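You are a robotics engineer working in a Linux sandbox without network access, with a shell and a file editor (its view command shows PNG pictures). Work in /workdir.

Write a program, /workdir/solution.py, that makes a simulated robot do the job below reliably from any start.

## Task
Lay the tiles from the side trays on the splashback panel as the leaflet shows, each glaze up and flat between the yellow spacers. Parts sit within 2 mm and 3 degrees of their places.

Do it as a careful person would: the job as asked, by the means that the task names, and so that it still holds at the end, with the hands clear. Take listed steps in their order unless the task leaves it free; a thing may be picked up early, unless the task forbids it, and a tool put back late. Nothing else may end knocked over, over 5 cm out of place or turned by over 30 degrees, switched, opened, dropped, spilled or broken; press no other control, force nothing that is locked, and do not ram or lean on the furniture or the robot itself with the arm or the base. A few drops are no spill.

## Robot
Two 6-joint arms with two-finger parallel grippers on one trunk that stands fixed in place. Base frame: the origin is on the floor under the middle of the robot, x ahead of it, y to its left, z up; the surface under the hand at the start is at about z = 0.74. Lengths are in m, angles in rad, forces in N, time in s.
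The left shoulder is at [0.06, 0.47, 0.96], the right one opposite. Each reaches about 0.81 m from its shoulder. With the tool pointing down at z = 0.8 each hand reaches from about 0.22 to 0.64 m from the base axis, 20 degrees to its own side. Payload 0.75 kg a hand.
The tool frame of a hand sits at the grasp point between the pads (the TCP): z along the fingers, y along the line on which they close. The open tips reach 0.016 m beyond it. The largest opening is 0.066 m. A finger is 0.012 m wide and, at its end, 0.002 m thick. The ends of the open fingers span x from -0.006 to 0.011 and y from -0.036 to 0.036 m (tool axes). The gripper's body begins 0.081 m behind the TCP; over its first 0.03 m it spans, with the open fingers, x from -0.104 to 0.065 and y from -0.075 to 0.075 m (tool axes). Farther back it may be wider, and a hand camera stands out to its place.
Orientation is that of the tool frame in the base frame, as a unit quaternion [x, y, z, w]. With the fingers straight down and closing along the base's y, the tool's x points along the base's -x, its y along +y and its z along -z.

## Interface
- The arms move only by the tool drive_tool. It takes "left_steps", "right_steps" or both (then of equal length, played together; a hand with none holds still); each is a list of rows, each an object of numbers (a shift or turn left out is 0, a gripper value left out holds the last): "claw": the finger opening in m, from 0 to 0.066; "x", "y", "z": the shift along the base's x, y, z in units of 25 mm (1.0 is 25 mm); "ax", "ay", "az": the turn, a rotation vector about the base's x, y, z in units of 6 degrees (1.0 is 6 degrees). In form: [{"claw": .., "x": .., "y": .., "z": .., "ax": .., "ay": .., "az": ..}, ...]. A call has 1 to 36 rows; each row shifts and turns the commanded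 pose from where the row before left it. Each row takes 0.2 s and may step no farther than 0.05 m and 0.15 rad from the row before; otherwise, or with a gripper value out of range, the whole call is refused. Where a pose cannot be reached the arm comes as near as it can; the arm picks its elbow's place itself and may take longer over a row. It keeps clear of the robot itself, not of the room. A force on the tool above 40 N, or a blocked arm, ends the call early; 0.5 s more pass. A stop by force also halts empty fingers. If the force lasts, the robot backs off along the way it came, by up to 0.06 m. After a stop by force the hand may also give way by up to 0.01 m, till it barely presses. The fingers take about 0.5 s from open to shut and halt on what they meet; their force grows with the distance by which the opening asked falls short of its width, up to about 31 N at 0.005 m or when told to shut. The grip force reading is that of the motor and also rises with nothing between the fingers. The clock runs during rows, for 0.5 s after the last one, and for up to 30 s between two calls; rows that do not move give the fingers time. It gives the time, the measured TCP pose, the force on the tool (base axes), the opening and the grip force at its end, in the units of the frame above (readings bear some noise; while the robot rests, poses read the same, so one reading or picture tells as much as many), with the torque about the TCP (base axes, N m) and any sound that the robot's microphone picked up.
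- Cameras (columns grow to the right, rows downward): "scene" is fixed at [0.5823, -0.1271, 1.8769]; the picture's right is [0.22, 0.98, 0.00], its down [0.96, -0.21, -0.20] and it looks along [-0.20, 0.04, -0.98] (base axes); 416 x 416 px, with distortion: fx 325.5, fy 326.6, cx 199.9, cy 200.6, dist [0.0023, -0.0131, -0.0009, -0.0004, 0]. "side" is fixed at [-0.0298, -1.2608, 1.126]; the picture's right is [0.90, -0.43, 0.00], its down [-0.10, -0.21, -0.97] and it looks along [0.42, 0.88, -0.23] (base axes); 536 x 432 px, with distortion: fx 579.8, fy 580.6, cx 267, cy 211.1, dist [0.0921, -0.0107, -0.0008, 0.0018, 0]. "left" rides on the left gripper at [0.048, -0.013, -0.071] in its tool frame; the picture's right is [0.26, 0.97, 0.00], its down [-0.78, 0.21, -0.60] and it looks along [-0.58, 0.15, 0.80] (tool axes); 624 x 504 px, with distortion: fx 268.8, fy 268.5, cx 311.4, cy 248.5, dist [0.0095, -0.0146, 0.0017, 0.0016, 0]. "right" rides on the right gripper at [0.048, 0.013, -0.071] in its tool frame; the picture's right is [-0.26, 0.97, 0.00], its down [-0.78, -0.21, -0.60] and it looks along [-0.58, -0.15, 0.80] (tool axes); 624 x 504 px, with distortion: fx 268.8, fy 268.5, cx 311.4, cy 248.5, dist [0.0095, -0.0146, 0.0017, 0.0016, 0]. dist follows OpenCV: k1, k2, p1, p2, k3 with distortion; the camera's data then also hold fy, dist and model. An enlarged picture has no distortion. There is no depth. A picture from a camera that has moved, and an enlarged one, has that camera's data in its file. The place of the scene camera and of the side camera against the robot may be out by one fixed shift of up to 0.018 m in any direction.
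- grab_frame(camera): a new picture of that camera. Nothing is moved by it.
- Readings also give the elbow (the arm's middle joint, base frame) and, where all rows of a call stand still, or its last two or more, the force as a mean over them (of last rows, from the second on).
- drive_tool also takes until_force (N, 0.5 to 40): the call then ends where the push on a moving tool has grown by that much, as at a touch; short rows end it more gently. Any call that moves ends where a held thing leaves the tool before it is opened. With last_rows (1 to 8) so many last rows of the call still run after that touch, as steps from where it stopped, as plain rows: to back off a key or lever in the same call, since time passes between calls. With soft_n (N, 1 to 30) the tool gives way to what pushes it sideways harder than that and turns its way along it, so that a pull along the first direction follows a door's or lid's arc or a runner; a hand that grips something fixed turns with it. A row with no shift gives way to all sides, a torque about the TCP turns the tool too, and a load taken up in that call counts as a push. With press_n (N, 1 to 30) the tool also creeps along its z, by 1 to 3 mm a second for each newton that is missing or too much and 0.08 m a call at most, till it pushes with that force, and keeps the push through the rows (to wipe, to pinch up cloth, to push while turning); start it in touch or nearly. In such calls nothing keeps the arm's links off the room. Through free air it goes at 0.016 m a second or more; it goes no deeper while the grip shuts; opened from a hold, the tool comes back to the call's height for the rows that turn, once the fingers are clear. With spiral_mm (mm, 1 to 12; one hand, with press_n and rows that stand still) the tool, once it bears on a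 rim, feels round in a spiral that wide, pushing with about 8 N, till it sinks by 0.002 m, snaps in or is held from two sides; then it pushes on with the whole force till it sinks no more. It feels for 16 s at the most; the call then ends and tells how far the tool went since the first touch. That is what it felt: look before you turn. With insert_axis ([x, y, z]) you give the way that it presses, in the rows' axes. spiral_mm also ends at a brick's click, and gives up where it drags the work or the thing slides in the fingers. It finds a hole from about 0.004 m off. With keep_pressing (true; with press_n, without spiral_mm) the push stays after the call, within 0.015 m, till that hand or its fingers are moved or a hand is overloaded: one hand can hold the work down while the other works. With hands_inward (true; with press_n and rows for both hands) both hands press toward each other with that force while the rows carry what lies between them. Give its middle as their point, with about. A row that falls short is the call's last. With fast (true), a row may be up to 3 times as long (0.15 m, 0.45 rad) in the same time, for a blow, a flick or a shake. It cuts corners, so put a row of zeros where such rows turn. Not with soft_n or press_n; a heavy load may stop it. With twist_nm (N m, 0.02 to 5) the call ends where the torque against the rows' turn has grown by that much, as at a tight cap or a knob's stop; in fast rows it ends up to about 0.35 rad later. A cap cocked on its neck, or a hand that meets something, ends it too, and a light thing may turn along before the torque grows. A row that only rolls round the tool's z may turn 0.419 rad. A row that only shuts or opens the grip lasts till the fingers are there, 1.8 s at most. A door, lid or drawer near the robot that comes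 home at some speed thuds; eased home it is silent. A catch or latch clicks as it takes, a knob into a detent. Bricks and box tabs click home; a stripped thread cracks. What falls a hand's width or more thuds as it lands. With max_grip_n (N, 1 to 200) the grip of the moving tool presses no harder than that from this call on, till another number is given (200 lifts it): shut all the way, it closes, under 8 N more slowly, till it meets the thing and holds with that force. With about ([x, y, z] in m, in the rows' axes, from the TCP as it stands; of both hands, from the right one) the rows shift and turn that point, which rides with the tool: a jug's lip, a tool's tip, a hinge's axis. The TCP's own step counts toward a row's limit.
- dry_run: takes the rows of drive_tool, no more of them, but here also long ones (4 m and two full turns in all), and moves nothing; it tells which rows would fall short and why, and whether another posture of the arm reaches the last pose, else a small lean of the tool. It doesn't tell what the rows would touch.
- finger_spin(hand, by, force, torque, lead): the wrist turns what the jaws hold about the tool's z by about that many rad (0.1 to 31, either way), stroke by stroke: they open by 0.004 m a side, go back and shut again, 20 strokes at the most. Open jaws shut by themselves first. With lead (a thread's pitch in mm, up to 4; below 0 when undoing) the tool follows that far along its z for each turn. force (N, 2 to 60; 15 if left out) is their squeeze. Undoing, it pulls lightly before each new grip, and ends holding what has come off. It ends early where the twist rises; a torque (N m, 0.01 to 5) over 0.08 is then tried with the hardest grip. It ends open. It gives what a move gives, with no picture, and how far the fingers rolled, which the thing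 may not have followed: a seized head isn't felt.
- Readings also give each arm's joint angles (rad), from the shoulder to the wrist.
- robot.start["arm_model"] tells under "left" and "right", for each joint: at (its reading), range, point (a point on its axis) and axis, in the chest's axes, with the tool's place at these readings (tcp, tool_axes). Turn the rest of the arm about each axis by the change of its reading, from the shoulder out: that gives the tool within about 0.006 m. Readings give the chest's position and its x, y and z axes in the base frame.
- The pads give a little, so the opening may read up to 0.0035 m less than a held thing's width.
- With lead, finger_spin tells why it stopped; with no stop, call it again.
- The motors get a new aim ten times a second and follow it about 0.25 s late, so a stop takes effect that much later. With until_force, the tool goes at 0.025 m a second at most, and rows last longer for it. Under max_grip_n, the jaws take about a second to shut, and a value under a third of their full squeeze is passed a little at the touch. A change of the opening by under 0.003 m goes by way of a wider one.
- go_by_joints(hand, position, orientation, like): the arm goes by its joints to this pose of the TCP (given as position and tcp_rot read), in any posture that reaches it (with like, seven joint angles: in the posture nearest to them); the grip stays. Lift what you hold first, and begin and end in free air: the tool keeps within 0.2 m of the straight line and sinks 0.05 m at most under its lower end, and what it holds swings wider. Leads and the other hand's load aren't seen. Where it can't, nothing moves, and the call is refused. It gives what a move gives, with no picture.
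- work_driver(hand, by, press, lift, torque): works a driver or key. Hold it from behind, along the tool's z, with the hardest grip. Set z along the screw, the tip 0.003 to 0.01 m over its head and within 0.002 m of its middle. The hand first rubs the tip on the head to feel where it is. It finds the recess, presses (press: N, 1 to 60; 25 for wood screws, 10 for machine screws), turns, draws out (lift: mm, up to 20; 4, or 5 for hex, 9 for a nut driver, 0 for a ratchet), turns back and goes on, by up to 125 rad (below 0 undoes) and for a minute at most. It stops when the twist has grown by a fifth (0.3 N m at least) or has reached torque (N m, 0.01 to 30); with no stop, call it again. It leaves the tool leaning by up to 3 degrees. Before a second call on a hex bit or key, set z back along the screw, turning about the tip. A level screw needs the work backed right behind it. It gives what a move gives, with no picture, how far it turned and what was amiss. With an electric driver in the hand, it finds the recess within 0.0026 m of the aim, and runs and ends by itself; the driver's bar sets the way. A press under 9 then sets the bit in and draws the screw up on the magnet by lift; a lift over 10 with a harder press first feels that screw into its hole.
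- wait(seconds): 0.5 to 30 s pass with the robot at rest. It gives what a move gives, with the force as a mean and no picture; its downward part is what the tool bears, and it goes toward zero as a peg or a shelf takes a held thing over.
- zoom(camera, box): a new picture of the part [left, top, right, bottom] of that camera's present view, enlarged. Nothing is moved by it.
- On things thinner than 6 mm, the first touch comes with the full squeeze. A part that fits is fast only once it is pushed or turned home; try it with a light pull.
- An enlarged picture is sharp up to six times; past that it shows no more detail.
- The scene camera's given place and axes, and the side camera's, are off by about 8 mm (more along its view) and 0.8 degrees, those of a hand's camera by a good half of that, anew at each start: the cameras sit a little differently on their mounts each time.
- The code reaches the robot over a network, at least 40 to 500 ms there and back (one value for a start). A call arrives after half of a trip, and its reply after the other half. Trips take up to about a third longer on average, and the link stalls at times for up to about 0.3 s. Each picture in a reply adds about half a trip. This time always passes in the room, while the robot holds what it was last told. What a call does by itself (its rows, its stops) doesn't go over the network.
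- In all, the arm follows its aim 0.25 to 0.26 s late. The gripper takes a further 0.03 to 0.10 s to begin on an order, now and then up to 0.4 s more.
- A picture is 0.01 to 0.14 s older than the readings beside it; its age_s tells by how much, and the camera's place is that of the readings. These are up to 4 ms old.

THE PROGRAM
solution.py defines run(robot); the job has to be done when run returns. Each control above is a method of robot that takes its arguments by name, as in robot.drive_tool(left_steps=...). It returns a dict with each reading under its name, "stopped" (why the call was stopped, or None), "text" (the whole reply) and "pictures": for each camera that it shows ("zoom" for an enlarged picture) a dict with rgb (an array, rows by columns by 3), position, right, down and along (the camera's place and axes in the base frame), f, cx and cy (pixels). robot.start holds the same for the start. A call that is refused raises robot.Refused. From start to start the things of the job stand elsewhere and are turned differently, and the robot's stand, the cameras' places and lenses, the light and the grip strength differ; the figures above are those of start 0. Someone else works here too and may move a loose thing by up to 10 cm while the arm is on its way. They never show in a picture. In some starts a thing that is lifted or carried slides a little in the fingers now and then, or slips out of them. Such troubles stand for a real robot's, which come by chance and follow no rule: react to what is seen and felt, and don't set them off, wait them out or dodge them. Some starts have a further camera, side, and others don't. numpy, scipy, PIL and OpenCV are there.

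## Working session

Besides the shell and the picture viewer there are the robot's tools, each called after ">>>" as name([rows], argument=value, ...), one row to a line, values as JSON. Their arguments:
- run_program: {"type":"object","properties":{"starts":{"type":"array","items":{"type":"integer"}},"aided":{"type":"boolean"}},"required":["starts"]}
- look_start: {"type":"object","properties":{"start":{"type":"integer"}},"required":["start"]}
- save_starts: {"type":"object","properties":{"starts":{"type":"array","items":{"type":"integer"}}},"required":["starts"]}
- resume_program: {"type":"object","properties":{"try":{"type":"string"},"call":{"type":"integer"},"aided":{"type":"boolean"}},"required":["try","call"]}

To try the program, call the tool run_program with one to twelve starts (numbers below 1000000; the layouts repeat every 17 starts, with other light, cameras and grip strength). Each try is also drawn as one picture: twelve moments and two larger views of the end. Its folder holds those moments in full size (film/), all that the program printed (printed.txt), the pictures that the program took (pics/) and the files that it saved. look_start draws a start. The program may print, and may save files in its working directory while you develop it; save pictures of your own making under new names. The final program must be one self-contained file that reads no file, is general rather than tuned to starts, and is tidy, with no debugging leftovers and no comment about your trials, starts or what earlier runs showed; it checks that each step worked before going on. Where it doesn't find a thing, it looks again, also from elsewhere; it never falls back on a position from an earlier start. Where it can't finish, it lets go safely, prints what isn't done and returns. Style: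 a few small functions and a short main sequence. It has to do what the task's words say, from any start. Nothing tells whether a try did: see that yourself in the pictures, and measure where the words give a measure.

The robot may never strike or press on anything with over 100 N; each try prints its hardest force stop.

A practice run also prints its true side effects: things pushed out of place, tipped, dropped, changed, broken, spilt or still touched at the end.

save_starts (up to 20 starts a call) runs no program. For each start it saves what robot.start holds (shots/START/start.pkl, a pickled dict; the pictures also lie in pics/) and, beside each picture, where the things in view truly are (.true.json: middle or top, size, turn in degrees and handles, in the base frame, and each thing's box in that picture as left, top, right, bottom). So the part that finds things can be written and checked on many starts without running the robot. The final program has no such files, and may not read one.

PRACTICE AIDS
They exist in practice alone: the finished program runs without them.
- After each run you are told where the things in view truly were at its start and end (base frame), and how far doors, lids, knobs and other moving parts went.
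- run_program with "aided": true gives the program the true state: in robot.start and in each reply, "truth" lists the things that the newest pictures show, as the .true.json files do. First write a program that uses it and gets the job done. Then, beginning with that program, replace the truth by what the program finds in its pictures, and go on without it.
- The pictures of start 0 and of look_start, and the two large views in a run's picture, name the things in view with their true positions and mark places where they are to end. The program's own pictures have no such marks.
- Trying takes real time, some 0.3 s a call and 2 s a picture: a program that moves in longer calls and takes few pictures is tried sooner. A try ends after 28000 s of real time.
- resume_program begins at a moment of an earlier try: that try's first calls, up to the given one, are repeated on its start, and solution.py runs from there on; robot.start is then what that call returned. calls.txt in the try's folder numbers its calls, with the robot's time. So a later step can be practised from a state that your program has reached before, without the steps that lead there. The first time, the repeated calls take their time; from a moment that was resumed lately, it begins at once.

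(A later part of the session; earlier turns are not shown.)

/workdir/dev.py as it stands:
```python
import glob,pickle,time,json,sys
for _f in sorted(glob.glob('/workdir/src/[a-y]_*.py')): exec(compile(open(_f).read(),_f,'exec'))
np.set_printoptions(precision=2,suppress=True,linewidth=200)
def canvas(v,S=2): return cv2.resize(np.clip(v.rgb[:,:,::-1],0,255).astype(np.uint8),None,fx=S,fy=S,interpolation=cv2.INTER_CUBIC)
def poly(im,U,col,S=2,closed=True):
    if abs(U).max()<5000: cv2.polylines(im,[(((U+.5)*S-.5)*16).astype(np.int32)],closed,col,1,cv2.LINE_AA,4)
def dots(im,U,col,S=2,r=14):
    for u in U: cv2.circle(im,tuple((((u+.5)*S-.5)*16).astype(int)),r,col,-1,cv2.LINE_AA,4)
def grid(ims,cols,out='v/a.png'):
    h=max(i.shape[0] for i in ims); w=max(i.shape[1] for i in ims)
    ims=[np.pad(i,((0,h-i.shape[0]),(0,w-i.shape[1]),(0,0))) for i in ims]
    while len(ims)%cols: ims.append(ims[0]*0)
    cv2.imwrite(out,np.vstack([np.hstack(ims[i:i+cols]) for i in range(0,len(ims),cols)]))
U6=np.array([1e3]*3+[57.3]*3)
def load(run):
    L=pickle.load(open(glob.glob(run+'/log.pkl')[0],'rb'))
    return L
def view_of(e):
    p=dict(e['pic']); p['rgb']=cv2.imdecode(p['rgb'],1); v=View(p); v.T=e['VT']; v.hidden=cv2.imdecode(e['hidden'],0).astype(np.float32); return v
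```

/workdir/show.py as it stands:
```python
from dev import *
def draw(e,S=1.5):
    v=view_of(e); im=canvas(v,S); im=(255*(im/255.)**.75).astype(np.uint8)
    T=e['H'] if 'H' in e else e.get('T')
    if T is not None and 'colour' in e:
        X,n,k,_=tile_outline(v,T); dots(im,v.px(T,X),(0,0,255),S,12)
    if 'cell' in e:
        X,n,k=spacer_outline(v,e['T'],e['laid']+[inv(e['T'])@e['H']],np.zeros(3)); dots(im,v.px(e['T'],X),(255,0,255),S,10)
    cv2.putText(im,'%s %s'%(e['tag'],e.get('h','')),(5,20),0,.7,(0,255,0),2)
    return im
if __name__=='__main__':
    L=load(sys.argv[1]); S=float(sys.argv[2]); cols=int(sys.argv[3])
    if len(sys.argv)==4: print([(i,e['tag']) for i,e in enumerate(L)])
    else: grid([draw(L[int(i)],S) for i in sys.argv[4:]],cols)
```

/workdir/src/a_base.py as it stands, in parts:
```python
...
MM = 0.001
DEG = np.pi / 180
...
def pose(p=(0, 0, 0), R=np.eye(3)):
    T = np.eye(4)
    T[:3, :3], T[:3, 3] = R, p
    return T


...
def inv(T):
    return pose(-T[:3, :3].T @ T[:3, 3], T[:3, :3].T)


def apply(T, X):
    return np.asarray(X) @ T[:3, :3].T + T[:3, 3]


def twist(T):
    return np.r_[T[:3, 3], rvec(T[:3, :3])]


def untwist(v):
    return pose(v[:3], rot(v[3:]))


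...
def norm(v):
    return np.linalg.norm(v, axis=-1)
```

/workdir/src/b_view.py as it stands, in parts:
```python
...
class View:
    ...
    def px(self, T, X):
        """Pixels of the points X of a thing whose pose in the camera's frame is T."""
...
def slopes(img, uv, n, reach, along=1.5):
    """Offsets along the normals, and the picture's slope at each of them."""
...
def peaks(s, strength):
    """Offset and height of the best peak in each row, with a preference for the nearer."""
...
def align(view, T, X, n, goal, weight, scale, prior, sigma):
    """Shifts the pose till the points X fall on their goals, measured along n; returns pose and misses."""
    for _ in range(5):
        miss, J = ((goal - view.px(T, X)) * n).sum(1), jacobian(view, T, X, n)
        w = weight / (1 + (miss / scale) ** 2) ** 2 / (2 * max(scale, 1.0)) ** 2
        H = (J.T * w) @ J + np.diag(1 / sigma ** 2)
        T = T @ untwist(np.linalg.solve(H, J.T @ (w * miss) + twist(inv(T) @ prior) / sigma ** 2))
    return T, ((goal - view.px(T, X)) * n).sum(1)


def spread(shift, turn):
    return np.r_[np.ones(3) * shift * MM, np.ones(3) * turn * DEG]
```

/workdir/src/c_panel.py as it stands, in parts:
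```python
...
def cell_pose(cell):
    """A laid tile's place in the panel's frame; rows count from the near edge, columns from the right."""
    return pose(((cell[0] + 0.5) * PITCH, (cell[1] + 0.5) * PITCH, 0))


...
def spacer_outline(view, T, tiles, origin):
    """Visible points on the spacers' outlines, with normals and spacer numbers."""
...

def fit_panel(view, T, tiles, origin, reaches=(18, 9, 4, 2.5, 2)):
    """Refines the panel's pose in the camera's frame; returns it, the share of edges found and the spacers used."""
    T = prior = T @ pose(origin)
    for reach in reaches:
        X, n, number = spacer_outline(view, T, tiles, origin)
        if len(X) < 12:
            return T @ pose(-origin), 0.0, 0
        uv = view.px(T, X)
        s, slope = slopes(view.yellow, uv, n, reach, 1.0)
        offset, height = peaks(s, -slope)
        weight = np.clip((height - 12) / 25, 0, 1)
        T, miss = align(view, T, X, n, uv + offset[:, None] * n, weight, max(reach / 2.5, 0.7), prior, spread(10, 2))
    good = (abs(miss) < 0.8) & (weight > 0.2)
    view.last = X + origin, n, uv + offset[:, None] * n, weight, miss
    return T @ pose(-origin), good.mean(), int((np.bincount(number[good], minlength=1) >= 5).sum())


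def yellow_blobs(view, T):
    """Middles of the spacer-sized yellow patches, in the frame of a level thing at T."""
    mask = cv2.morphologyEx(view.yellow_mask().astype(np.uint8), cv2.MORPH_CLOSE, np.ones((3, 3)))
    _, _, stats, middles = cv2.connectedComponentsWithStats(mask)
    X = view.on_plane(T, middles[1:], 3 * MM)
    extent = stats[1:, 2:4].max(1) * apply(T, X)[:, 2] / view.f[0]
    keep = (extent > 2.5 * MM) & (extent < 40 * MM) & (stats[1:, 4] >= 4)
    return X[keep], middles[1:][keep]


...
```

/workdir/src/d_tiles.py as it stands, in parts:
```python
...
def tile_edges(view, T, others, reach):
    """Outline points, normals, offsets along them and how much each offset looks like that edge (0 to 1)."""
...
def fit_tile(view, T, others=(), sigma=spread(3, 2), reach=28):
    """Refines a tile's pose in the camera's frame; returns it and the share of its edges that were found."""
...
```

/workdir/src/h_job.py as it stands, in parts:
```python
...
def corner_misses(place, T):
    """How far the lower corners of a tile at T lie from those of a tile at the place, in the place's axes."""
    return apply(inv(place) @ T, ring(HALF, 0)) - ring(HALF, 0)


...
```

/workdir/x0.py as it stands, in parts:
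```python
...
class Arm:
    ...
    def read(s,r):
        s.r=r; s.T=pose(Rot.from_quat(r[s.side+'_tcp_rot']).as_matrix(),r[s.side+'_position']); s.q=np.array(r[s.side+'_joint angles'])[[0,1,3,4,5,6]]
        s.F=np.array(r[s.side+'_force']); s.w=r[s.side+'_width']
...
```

```bash
cd /workdir && for s in 0 13 4 9; do echo == $s; grep -E " laid" runs/012_start$s/notes.txt | cut -c1-100; done; cat > ix.py <<'E'
from dev import *
L=load(sys.argv[1]); print([(i,e['tag']) for i,e in enumerate(L) if e['tag'] in sys.argv[2:]])
E
python3 ix.py runs/012_start0 laid examine nopanel; python3 ix.py runs/012_start13 laid; python3 ix.py runs/012_start4 laid nopanel
```

```text
== 0
 laid 0.99 panel 0.99 6 [ 0.17  0.16  0.04 -0.06  0.24 -0.  ] white
 laid 1.00 panel 0.99 6 [ 0.03  0.11  0.16 -0.07 -0.01  0.26] white
 laid 0.94 panel 0.94 3 [-0.54 -0.25  1.06  0.45 -0.6   0.24] white
 laid 0.94 panel 1.00 6 [ 0.17 -0.36  0.07 -0.07 -0.2   0.08] white
 laid 0.95 panel 1.00 5 [-0.07 -0.32  0.2   0.04 -0.19  0.31] white
 laid 0.94 panel 1.00 4 [-0.07 -0.22  0.16 -0.24 -0.38 -0.01] white
 laid 0.95 panel 1.00 7 [ 0.68  0.26 -0.4  -0.14 -0.55 -0.07] black
 laid 0.89 panel 0.99 7 [ 0.42 -0.51 -0.24  0.2  -0.22  0.14] blue
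 laid 0.74 panel 0.98 2 [ 1.5  -0.39 -2.51  0.21  0.85  0.02] blue
== 13
 laid 0.92 panel 1.00 6 [ 0.45 -0.42  0.17  0.07 -0.16  0.18] white
 laid 1.00 panel 1.00 5 [ 0.13 -0.06  0.01 -0.07 -0.21 -0.77] white
 laid 0.94 panel 1.00 5 [-0.23 -0.43  0.06 -0.07 -0.21  0.16] white
 laid 0.97 panel 1.00 2 [ 0.86 -0.65 -1.4  -0.27 -0.39 -0.24] white
 laid 0.93 panel 1.00 5 [ 0.11 -0.55  0.03  0.   -0.31  0.05] white
 laid 0.95 panel 1.00 3 [ 0.07 -0.33  0.24 -0.17 -0.33  0.36] white
 laid 0.99 panel 0.98 5 [ 0.2   0.37 -0.18 -0.07  0.15  0.31] blue
 laid 0.82 panel 0.98 6 [-0.1   0.49  0.44 -0.13  0.12 -0.17] black
 laid 0.68 panel 1.00 5 [ 0.34 -0.39 -0.45 -0.29  0.62  0.05] black
== 4
 laid 0.96 panel 1.00 8 [ 0.23 -0.06  0.12 -0.02  0.19  0.15] white
 laid 0.97 panel 0.99 4 [-0.05  0.35  0.03 -0.09  0.29  0.09] white
 laid 0.94 panel 1.00 7 [ 0.21 -0.53  0.05 -0.01 -0.27 -0.  ] white
 laid 0.92 panel 0.99 3 [ 0.57 -0.3   0.12 -0.15 -0.13 -0.13] white
 laid 0.93 panel 1.00 6 [ 0.37 -0.53  0.    0.13 -0.29  0.11] white
 laid 0.94 panel 1.00 4 [ 0.12 -0.53  0.15  0.09 -0.25  0.09] white
 laid 1.00 panel 0.98 6 [ 0.26  0.18 -0.18 -0.02  0.17 -0.21] blue
 laid 0.83 panel 1.00 7 [ 0.04  0.28 -0.04 -0.23 -0.21 -0.68] black
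 laid 0.94 panel 1.00 7 [ 0.14 -0.46 -0.26  0.2  -0.5   0.08] black
 laid 0.90 panel 0.99 3 [ 0.23  0.48  0.13  0.04 -0.38  0.08] blue
 laid 0.89 panel 1.00 6 [ 0.59 -0.54 -0.14  0.2  -0.23  0.14] blue
 laid 0.95 panel 1.00 5 [-0.13  0.09 -0.07  0.07 -0.3  -0.12] black
 laid 0.93 panel 1.00 9 [ 0.38  0.1   0.06  0.11 -0.21 -0.03] white
 laid 0.96 panel 1.00 8 [ 0.34  0.53  0.08 -0.   -0.29  0.03] white
 laid 1.00 panel 1.00 5 [-0.06 -0.6   0.12 -0.02  0.06  0.03] white
 laid 1.00 panel 1.00 2 [ 0.52  0.45  0.14 -0.04 -0.1   0.02] white
 laid 0.95 panel 1.00 6 [ 0.15 -0.5  -0.01  0.1  -0.3   0.34] white
 laid 0.96 panel 1.00 6 [-0.12 -0.52  0.03  0.05 -0.32  0.15] white
== 9
 laid 1.00 panel 0.98 6 [ 0.07  0.19 -0.01 -0.    0.26 -0.4 ] white
 laid 1.00 panel 1.00 6 [ 0.29 -0.55  0.03  0.02  0.06  0.05] white
 laid 0.96 panel 1.00 2 [ 0.24  0.    0.14 -0.26 -0.37 -0.53] white
 laid 1.00 panel 1.00 7 [ 0.36 -0.47  0.13  0.1  -0.15  0.11] white
 laid 1.00 panel 1.00 6 [-0.19 -0.51 -0.05  0.1  -0.3   0.06] white
 laid 0.95 panel 1.00 4 [ 0.21 -0.54  0.31  0.12 -0.11  0.05] white
 laid 0.99 panel 1.00 7 [ 0.51  0.09 -0.13 -0.3  -0.57  0.58] black
 laid 1.00 panel 1.00 4 [ 0.33  0.02 -0.13 -0.11  0.12  0.09] blue
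 laid 0.89 panel 1.00 2 [ 0.94 -0.55 -0.05 -0.18 -0.05 -0.17] blue
 laid 0.89 panel 1.00 7 [ 0.41 -0.49 -0.17  0.17 -0.39  0.07] black
 laid 0.97 panel 1.00 6 [ 0.04 -0.52 -0.29  0.19 -0.27  0.07] blue
 laid 0.94 panel 1.00 5 [ 0.36 -0.45 -0.13  0.09 -0.41  0.05] black
 laid 1.00 panel 1.00 9 [ 0.61  0.26  0.1   0.06 -0.16  0.13] white
 laid 1.00 panel 1.00 8 [ 0.14 -0.34 -0.02  0.1  -0.26  0.35] white
 laid 0.99 panel 0.99 2 [ 0.24 -0.49 -0.07 -0.1  -0.21 -0.02] white
 laid 1.00 panel 1.00 7 [-0.01 -0.14 -0.05 -0.01 -0.29  0.4 ] white
 laid 1.00 panel 1.00 6 [ 0.4  -0.61 -0.06  0.12 -0.34  0.09] white
 laid 1.00 panel 1.00 6 [ 0.1   0.17  0.03  0.1  -0.26 -0.27] white
[(15, 'laid'), (23, 'laid'), (35, 'examine'), (46, 'examine'), (57, 'laid'), (65, 'laid'), (74, 'laid'), (83, 'laid'), (92, 'laid'), (105, 'laid'), (114, 'laid'), (118, 'examine'), (129, 'examine'), (140, 'examine'), (150, 'examine'), (161, 'examine'), (177, 'nopanel')]
[(10, 'laid'), (25, 'laid'), (35, 'laid'), (47, 'laid'), (56, 'laid'), (66, 'laid'), (76, 'laid'), (87, 'laid'), (102, 'laid')]
[(11, 'laid'), (19, 'laid'), (28, 'laid'), (41, 'nopanel'), (60, 'laid'), (69, 'laid'), (80, 'laid'), (88, 'laid'), (96, 'laid'), (116, 'laid'), (126, 'laid'), (143, 'laid'), (159, 'laid'), (170, 'laid'), (180, 'laid'), (193, 'laid'), (203, 'laid'), (214, 'laid'), (224, 'laid')]
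```

```bash
cd /workdir && cat > sh2.py <<'E'
from show import *
# usage: sh2.py scale cols run:idx ...
S=float(sys.argv[1]); ims=[]; cache={}
for a in sys.argv[3:]:
    r,i=a.split(':'); r='runs/'+r.replace('_','_start')
    if r not in cache: cache[r]=load(r)
    e=cache[r][int(i)]
    if e['tag']=='nopanel':
        v=view_of(e); im=canvas(v,S); im=(255*(im/255.)**.75).astype(np.uint8)
        for T,c in ((e['guess'],(0,255,0)),(e['PT'],(255,0,255))):
            X,n,k=spacer_outline(v,T,e['tiles'],np.zeros(3)); dots(im,v.px(T,X),c,S,10)
    else: im=draw(e,S)
    ims.append(im)
grid(ims,int(sys.argv[2]))
E
python3 sh2.py 1.2 2 012_0:114 012_13:102 012_4:41 012_0:177
```

```text
(no output)
```

View /workdir/v/a.png

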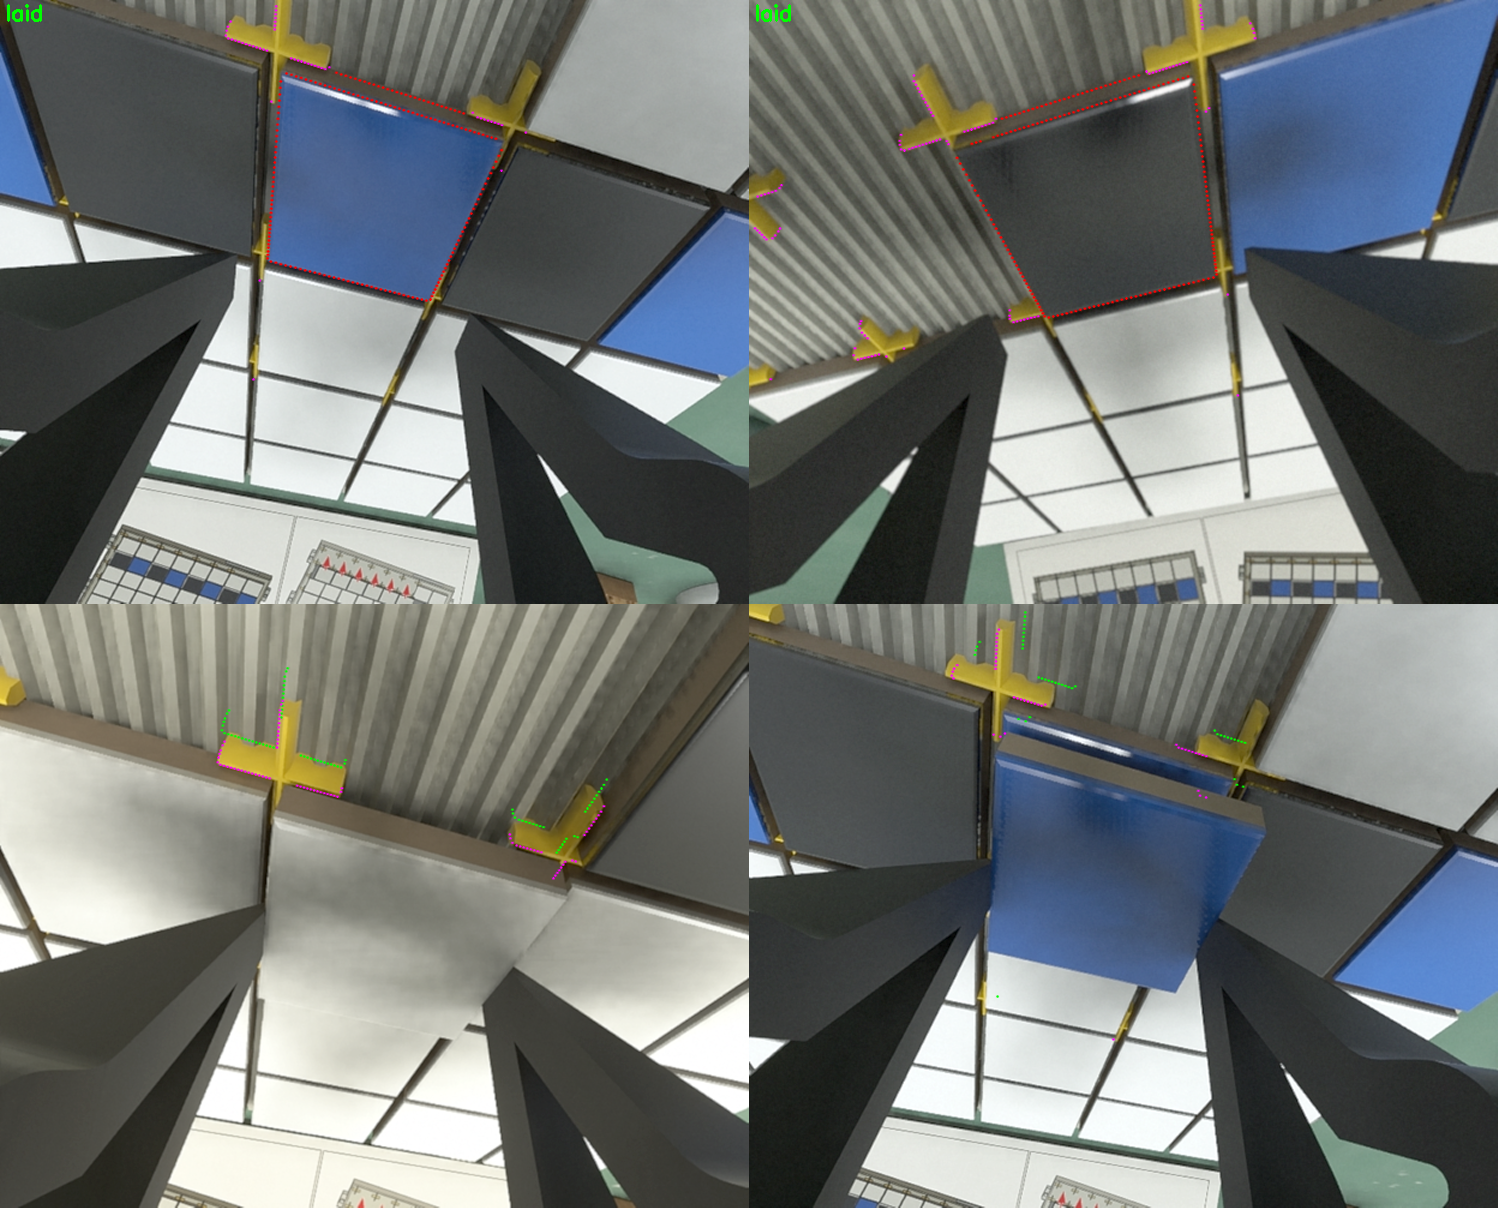

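```bash
cd /workdir && python3 - <<'E'
p='src/c_panel.py'; s=open(p).read()
a=s.index('def fit_panel'); b=s.index('def yellow_blobs')
s=s[:a]+'''def spacer_marks(view, T, tiles, origin, reach):
    """Points on the spacers' outlines with their normals, the edges found for them, weights and spacer numbers."""
    X, n, number = spacer_outline(view, T, tiles, origin)
    uv = view.px(T, X)
    s, slope = slopes(view.yellow, uv, n, reach, 1.0)
    offset, height = peaks(s, -slope)
    return X, n, uv + offset[:, None] * n, np.clip((height - 12) / 25, 0, 1), number


def joint_marks(view, T, laid, tiles, origin, reach):
    """The same for the edges of the nearest laid tiles, which weigh less for the play that tiles have."""
    marks = []
    for tile in sorted(laid, key=lambda tile: norm(tile[:3, 3] - origin - [0.02, 0, 0]))[:8]:
        others = [inv(tile) @ other for other in tiles if 0 < norm(other[:3, 3] - tile[:3, 3]) < 0.15]
        edges = tile_edges(view, T @ pose(-origin) @ tile, others, reach)
        if edges is not None:
            X, (offset, strength) = apply(tile, edges[0]) - origin, peaks(*edges[2:])
            marks.append((X, edges[1], view.px(T, X) + offset[:, None] * edges[1], JOINT_WEIGHT * strength ** 2, np.full(len(X), -1)))
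    return marks


def fit_panel(view, T, laid, others, origin):
    """Refines the panel's pose in the camera's frame; returns it, the share of spacer edges found and the spacers used."""
    T = prior = T @ pose(origin)
    tiles = list(laid) + list(others)
    for reach in (18, 9, 4, 2.5, 2):
        marks = [spacer_marks(view, T, tiles, origin, reach)]
        if len(marks[0][0]) < 12:
            return T @ pose(-origin), 0.0, 0
        if reach < 9:
            marks += joint_marks(view, T, laid, tiles, origin, reach + 3)
        X, n, goal, weight, number = (np.concatenate(part) for part in zip(*marks))
        scale = np.where(number < 0, 2.5, max(reach / 2.5, 0.7))
        T, miss = align(view, T, X, n, goal, weight, scale, prior, spread(10, TURN_PRIOR))
    good = (abs(miss) < 0.8) & (weight > 0.2) & (number >= 0)
    view.last = X + origin, n, goal, weight, miss  #DBG
    return T @ pose(-origin), good[number >= 0].mean(), int((np.bincount(number[good], minlength=1) >= 5).sum())


'''+s[b:]
open(p,'w').write(s)
p='src/b_view.py'; s=open(p).read()
s=s.replace("(2 * max(scale, 1.0)) ** 2","(2 * np.maximum(scale, 1.0)) ** 2")
open(p,'w').write(s)
E
cat > t2.py <<'E'
from dev import *
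import dev,re
D=[]
for r in (0,4,9,13):
    run='runs/012_start%d'%r; L=load(run)
    p=np.array(re.findall(r'-?\d+\.?\d*',open(run+'/notes.txt').readline()),float)/U6; P=untwist(p)
    D+=[(r,i,e,view_of(e),P) for i,e in enumerate(L) if e['tag']=='laid']
for jw,tp in ((0,2),(0,.7),(.3,2),(.3,.7),(1,1)):
    dev.JOINT_WEIGHT=jw; dev.TURN_PRIOR=tp; out=[]; t0=time.time()
    for r,i,e,v,P in D:
        C=cell_pose(e['cell'])
        T,sh,n=fit_panel(v,inv(v.T)@P,e['laid'],[C],C[:3,3])
        others=[inv(C)@t for t in e['laid']]
        F,s=fit_tile(v,T@C,others,spread(1.5,2))
        G,s2=fit_tile(v,T@C,others,np.r_[.5*MM,.5*MM,.2*MM,.2*DEG,.2*DEG,.7*DEG],8)
        m=corner_misses(T@C,F)
        out.append([*(twist(inv(T@C)@F)*U6),abs(m[:,:2]).max()*1e3,m[:,2].max()*1e3,m[:,2].min()*1e3,s,s2,s-s2,sh,n])
    out=np.array(out); print(jw,tp,'%.2fs'%((time.time()-t0)/len(D)));print(' mean',out.mean(0));print(' sd  ',out.std(0));print(' min ',out.min(0));print(' max ',out.max(0))
E
python3 t2.py
```

```text
0 2 0.14s
 mean [ 0.24 -0.2  -0.05 -0.   -0.16  0.03  0.53  0.12 -0.21  0.95  0.94  0.01  1.    5.37]
 sd   [0.32 0.36 0.44 0.15 0.28 0.24 0.2  0.41 0.49 0.06 0.08 0.06 0.01 1.82]
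 min  [-0.54 -0.68 -2.41 -0.31 -0.6  -0.77  0.17 -1.95 -2.87  0.67  0.55 -0.16  0.94  2.  ]
 max  [1.41 0.53 1.05 0.45 1.   0.57 1.44 1.49 0.61 1.   1.   0.33 1.   9.  ]
0 0.7 0.14s
 mean [ 0.24 -0.19 -0.05 -0.   -0.13  0.03  0.53  0.11 -0.22  0.95  0.94  0.01  1.    5.37]
 sd   [0.34 0.35 0.44 0.16 0.29 0.24 0.22 0.44 0.47 0.06 0.08 0.06 0.01 1.82]
 min  [-0.56 -0.61 -2.5  -0.32 -0.85 -0.79  0.18 -2.05 -2.94  0.67  0.55 -0.16  0.94  2.  ]
 max  [1.5  0.53 1.23 0.47 0.81 0.59 1.53 1.78 0.67 1.   1.   0.28 1.   9.  ]
0.3 2 0.13s
 mean [ 0.26 -0.19 -0.13 -0.06 -0.12  0.    0.54  0.04 -0.3   0.95  0.95  0.    0.98  5.35]
 sd   [0.29 0.37 0.24 0.17 0.31 0.24 0.17 0.23 0.29 0.05 0.06 0.03 0.02 1.89]
 min  [-0.75 -0.67 -0.72 -0.53 -0.58 -0.78  0.17 -0.37 -1.29  0.76  0.7  -0.08  0.88  1.  ]
 max  [1.2  0.55 0.55 0.44 0.92 0.57 1.23 1.06 0.3  1.   1.   0.11 1.   9.  ]
0.3 0.7 0.14s
 mean [ 0.25 -0.19 -0.12 -0.06 -0.16  0.01  0.53  0.03 -0.28  0.95  0.95  0.    0.98  5.35]
 sd   [0.27 0.37 0.23 0.15 0.24 0.24 0.15 0.23 0.27 0.05 0.06 0.02 0.03 1.89]
 min  [-0.73 -0.67 -0.63 -0.47 -0.57 -0.84  0.17 -0.37 -0.96  0.81  0.7  -0.05  0.84  1.  ]
 max  [0.81 0.55 0.51 0.36 0.54 0.58 0.87 0.94 0.38 1.   1.   0.12 1.   9.  ]
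1 1 0.15s
 mean [ 0.3  -0.2  -0.24 -0.09 -0.22  0.    0.58 -0.07 -0.42  0.95  0.94  0.01  0.9   5.2 ]
 sd   [0.29 0.43 0.25 0.13 0.25 0.25 0.19 0.25 0.28 0.05 0.06 0.04 0.16 2.01]
 min  [-0.88 -0.77 -0.68 -0.38 -0.6  -0.86  0.14 -0.61 -0.93  0.8   0.75 -0.14  0.29  0.  ]
 max  [0.96 0.88 0.5  0.26 0.6  0.56 1.01 0.89 0.13 1.   1.   0.15 1.   9.  ]
```

```bash
cd /workdir && grep -n -B8 -A22 "left the tool" runs/012_start0/notes.txt | cut -c1-170; grep -h -B3 -A4 "TROUBLE" runs/012_start9/notes.txt runs/012_start4/notes.txt | cut -c1-200
```

```text
40- pick 0 1.00 [0.41 0.19 1.42] [-0.13 -0.63 -0.03] white [85. 86. 83.] [60. 53. 44.] [-0.3, -0.1, 4.5]
41- pick 1 1.00 [-0.66 -0.68  0.33] [-0.07  0.14  0.09] white [76. 77. 74.] [55. 50. 41.] [-2.9, -0.7, 4.9]
42-  held 1.00 0.00 [ 0.06 -0.01  0.06  0.11 -0.12 -0.03] depth 4.7 0.0468
43-MOVE (2, 5) white left direct [363.49   0.     0.  ] lean 18 back 1 t 53.0
44- spot 1.00 [-1.69  0.48 -1.11  0.24 -0.86 -0.13] 0.52
45- pick 0 1.00 [-1.26  0.61 -0.67] [-0.34  0.62 -0.08] white [77. 86. 80.] [61. 59. 47.] [-1.9, 4.4, 4.0]
46- pick 1 1.00 [-0.2   0.12 -0.63] [-0.05 -0.29  0.19] white [64. 71. 66.] [50. 48. 39.] [-4.6, 10.1, 4.0]
47-  held 1.00 0.00 [-0.11  0.07  0.05  0.14 -0.04 -0.14] depth 5.7 0.0471
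48:TROUBLE the left arm stopped: stopped in row 5 (left hand): the held thing left the tool; the commanded pose is now the measured one 171.1
49-survey 16 whi*0.450,0.029(0.67 2.15 1.00) unshown []
50-MOVE (2, 5) white left direct [450.01  29.38  27.  ] lean 18 back 1 t 175.9
51- examine 1.00 [ 5.25  2.21  4.33  5.   -6.73 -0.21]
52-MOVE (2, 5) white left direct [453.68  33.73  26.75] lean 22 back 0 t 185.6
53- spot 1.00 [ 1.8  -0.14  2.76  1.34 -0.44  0.12] 0.65
54- pick 0 0.99 [0.12 0.17 0.71] [-0.48 -0.23  0.01] white [61. 67. 61.] [45. 43. 33.] [1.0, -1.6, 4.4]
55- pick 1 1.00 [ 1.16  1.99 -3.46] [ 0.55 -0.27  0.03] white [69. 75. 68.] [52. 49. 38.] [-12.5, 18.4, 3.8]
56- pick 2 1.00 [ 1.74 -2.13  1.08] [-0.41 -0.08 -0.16] white [67. 73. 66.] [49. 47. 37.] [-13.0, 21.0, 1.7]
57- pick 3 1.00 [-0.19 -0.34  2.14] [-0.25  0.16  0.06] white [72. 78. 71.] [54. 52. 40.] [-6.0, 9.8, 3.9]
58- pick 4 1.00 [ 1.02 -1.93  3.96] [-0.39 -0.13 -0.01] white [70. 76. 69.] [52. 49. 39.] [0.1, -0.8, 3.1]
59- pick 5 1.00 [-0.4   1.7  -2.46] [ 0.52 -0.08 -0.09] white [70. 76. 69.] [51. 49. 37.] [-9.9, 14.7, 3.1]
60-TROUBLE the fingers did not get down beside a tile 203.8
61-survey 16 whi*0.450,0.029(0.67 2.15 1.00) unshown []
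62-MOVE (2, 5) white left direct [450.01  29.38 -63.  ] lean 18 back 1 t 212.5
63- examine 1.00 [-1.6   0.33 -0.53  4.98  7.03 -0.31]
64-MOVE (2, 5) white left direct [449.57  30.96 -63.19] lean 18 back 8 t 222.2
65- spot 1.00 [ 0.71  1.11  1.25  0.87  0.24 -0.01] 1.44
66- pick 0 1.00 [-0.74  1.57 -1.12] [-0.32 -0.41  0.15] white [122. 128. 123.] [96. 88. 72.] [2.0, -1.8, 4.7]
67- pick 1 1.00 [-0.78 -1.8  -2.55] [-0.25  0.52 -0.2 ] white [129. 135. 130.] [101.  93.  78.] [-7.7, 9.2, 4.1]
68- pick 2 1.00 [1.95 0.24 2.45] [ 0.11 -0.42 -0.  ] white [135. 141. 136.] [105.  97.  81.] [1.1, -1.7, 4.9]
69- pick 3 1.00 [-0.38 -0.12 -0.6 ] [-0.01 -0.13 -0.06] white [135. 141. 136.] [107.  98.  82.] [-2.6, 2.8, 4.6]
70-  held 1.00 0.00 [ 0.33  0.02  0.46 -0.18 -0.23  0.29] depth 6.0 0.0471
 laid 1.00 panel 1.00 7 [ 0.36 -0.47  0.13  0.1  -0.15  0.11] white
MOVE (2, 1) white right direct [ 576.   -446.24  -15.  ] lean 18 back 1 t 245.0
 spot 0.00 [ 0.05  0.05 -0.01  0.01  0.02  0.03] 0.34
TROUBLE a tile is not where it was 250.3
survey 14 whi*0.653,-0.458(0.56 2.05 0.97) unshown []
MOVE (2, 1) white right direct [ 652.5  -458.24   -3.  ] lean 18 back 1 t 257.6
 examine 1.00 [ 1.21  2.29  0.42 -2.97 -0.85 -0.95]
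MOVE (2, 1) white right direct [ 653.83 -456.01   -3.94] lean 18 back 1 t 266.8
--
 lay 0 roll 0 panel 0.99 3 [-0.38  3.62 -0.56 -0.1  -0.1   0.1 ] aside 3.66 above 3.5 [0.9, -2.0, 4.0] 1.229
  held 0.87 0.88 [-0.05 -0.03  0.    0.02 -0.05  0.01] depth 5.8 0.047
panel 0.68 2
TROUBLE the spacers were not seen 191.8
survey 15 whi*0.360,0.001(0.76 2.32 1.05) unshown []
MOVE (2, 5) white left direct [360.23   0.62   0.  ] lean 18 back 1 t 210.3
 examine 1.00 [-1.71 -4.16 -2.78  1.57 -0.45 -0.19]
MOVE (2, 5) white left direct [358.52  -3.54  -0.19] lean 18 back 1 t 220.3
--
  held 1.00 0.00 [ 0.09  0.04 -0.05  0.02 -0.01 -0.14] depth 6.0 0.047
MOVE (1, 2) black right direct [359.73   0.     0.  ] lean 18 back 1 t 332.5
 spot 0.18 [ 4.21 -0.02  4.02  0.16 -0.56 -0.17] 0.33
TROUBLE a tile is not where it was 421.7
survey 10 whi*0.321,0.071(0.74 2.27 1.07) unshown []
MOVE (1, 2) black left stage [443.   313.12  27.  ] lean 18 back 1 t 415.1
 spot 1.00 [-0.49  5.97 -1.66  0.55  0.41 -0.37] 0.38
 pick 0 0.79 [1.12 0.52 0.53] [-0.58 -0.26 -0.05] black [17. 18. 16.] [41. 35. 26.] [1.1, -1.6, 4.2]
--
MOVE (1, 0) black right direct [320.24  73.58   0.62] lean 18 back 1 t 600.8
 spot 0.99 [-1.84  0.91 -0.61  0.07 -0.04  0.28] 0.49
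 pick 0 1.00 [-2.4  -1.1  -3.21] [-0.09 -0.06 -0.07] black [20. 26. 19.] [54. 48. 33.] [-4.2, -13.4, 4.1]
TROUBLE a tile has another colour than it seemed 606.9
survey 7 bla*0.321,0.071(0.74 2.27 1.07) unshown []
MOVE (1, 0) black right direct [321.23  71.12   0.  ] lean 18 back 1 t 615.6
 examine 1.00 [-2.15  0.41 -4.54 -0.14  0.37  0.99]
MOVE (1, 0) black right direct [319.08  71.53   0.99] lean 18 back 1 t 625.5
```

```bash
cd /workdir && cat > t3.py <<'E'
from dev import *
res={'pick':[], 'lay':[]}; bel={'pick':[], 'lay':[]}
for r in (0,4,9,13):
    L=load('runs/012_start%d'%r); prev=None
    for e in L:
        if e['tag'] not in res: prev=None; continue
        p=e['pic']; u,_,vt=np.linalg.svd(np.c_[p['right'],p['down'],p['along']]); RT=pose(p['position'],u@vt)
        thing=e['T']@(cell_pose(e['cell']) if 'cell' in e else np.eye(4))
        cur=(e['tag'],RT@thing,e['VT']@thing,(prev[3]+1 if prev else 0))
        if prev and prev[0]==e['tag']:
            res[e['tag']].append([cur[3],*(twist(inv(prev[1])@cur[1])*U6)])
        prev=cur
for k in res:
    a=np.array(res[k])
    for n in (1,2,3):
        b=a[a[:,0]==n] if n<3 else a[a[:,0]>=3]
        print(k,n,len(b),'mean',b[:,1:].mean(0),'sd',b[:,1:].std(0),'mad',np.median(abs(b[:,1:]),0)*1.48)
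E
python3 t3.py; for s in 0 4 9 13; do grep -c " pick" runs/012_start$s/notes.txt;  grep -c " pick 0" runs/012_start$s/notes.txt; grep -c " lay" runs/012_start$s/notes.txt; grep -c " lay 0" runs/012_start$s/notes.txt; done | xargs
```

```text
pick 1 81 mean [ 0.1  -0.26  0.05 -0.02  0.08 -0.02] sd [0.46 0.49 0.26 0.14 0.32 0.11] mad [0.47 0.52 0.21 0.12 0.15 0.09]
pick 2 42 mean [ 0.07  0.1  -0.16  0.03 -0.08  0.02] sd [0.65 0.35 0.75 0.12 0.41 0.1 ] mad [0.25 0.26 0.2  0.07 0.07 0.05]
pick 3 33 mean [ 0.06 -0.06  0.03 -0.01 -0.04 -0.02] sd [0.24 0.23 0.19 0.07 0.24 0.07] mad [0.14 0.24 0.19 0.11 0.06 0.11]
lay 1 54 mean [ 0.04 -0.13  0.11  0.06 -0.04  0.02] sd [0.51 0.63 0.28 0.27 0.13 0.14] mad [0.5  0.69 0.27 0.06 0.1  0.06]
lay 2 54 mean [-0.01  0.04 -0.02  0.04 -0.04  0.02] sd [0.29 0.36 0.24 0.14 0.14 0.08] mad [0.31 0.37 0.21 0.06 0.08 0.04]
lay 3 42 mean [-0.01 -0.05 -0.02  0.    0.03  0.01] sd [0.14 0.24 0.2  0.08 0.15 0.04] mad [0.15 0.22 0.17 0.04 0.08 0.04]
65 19 36 9 75 24 67 19 58 23 65 18 41 17 37 9
```

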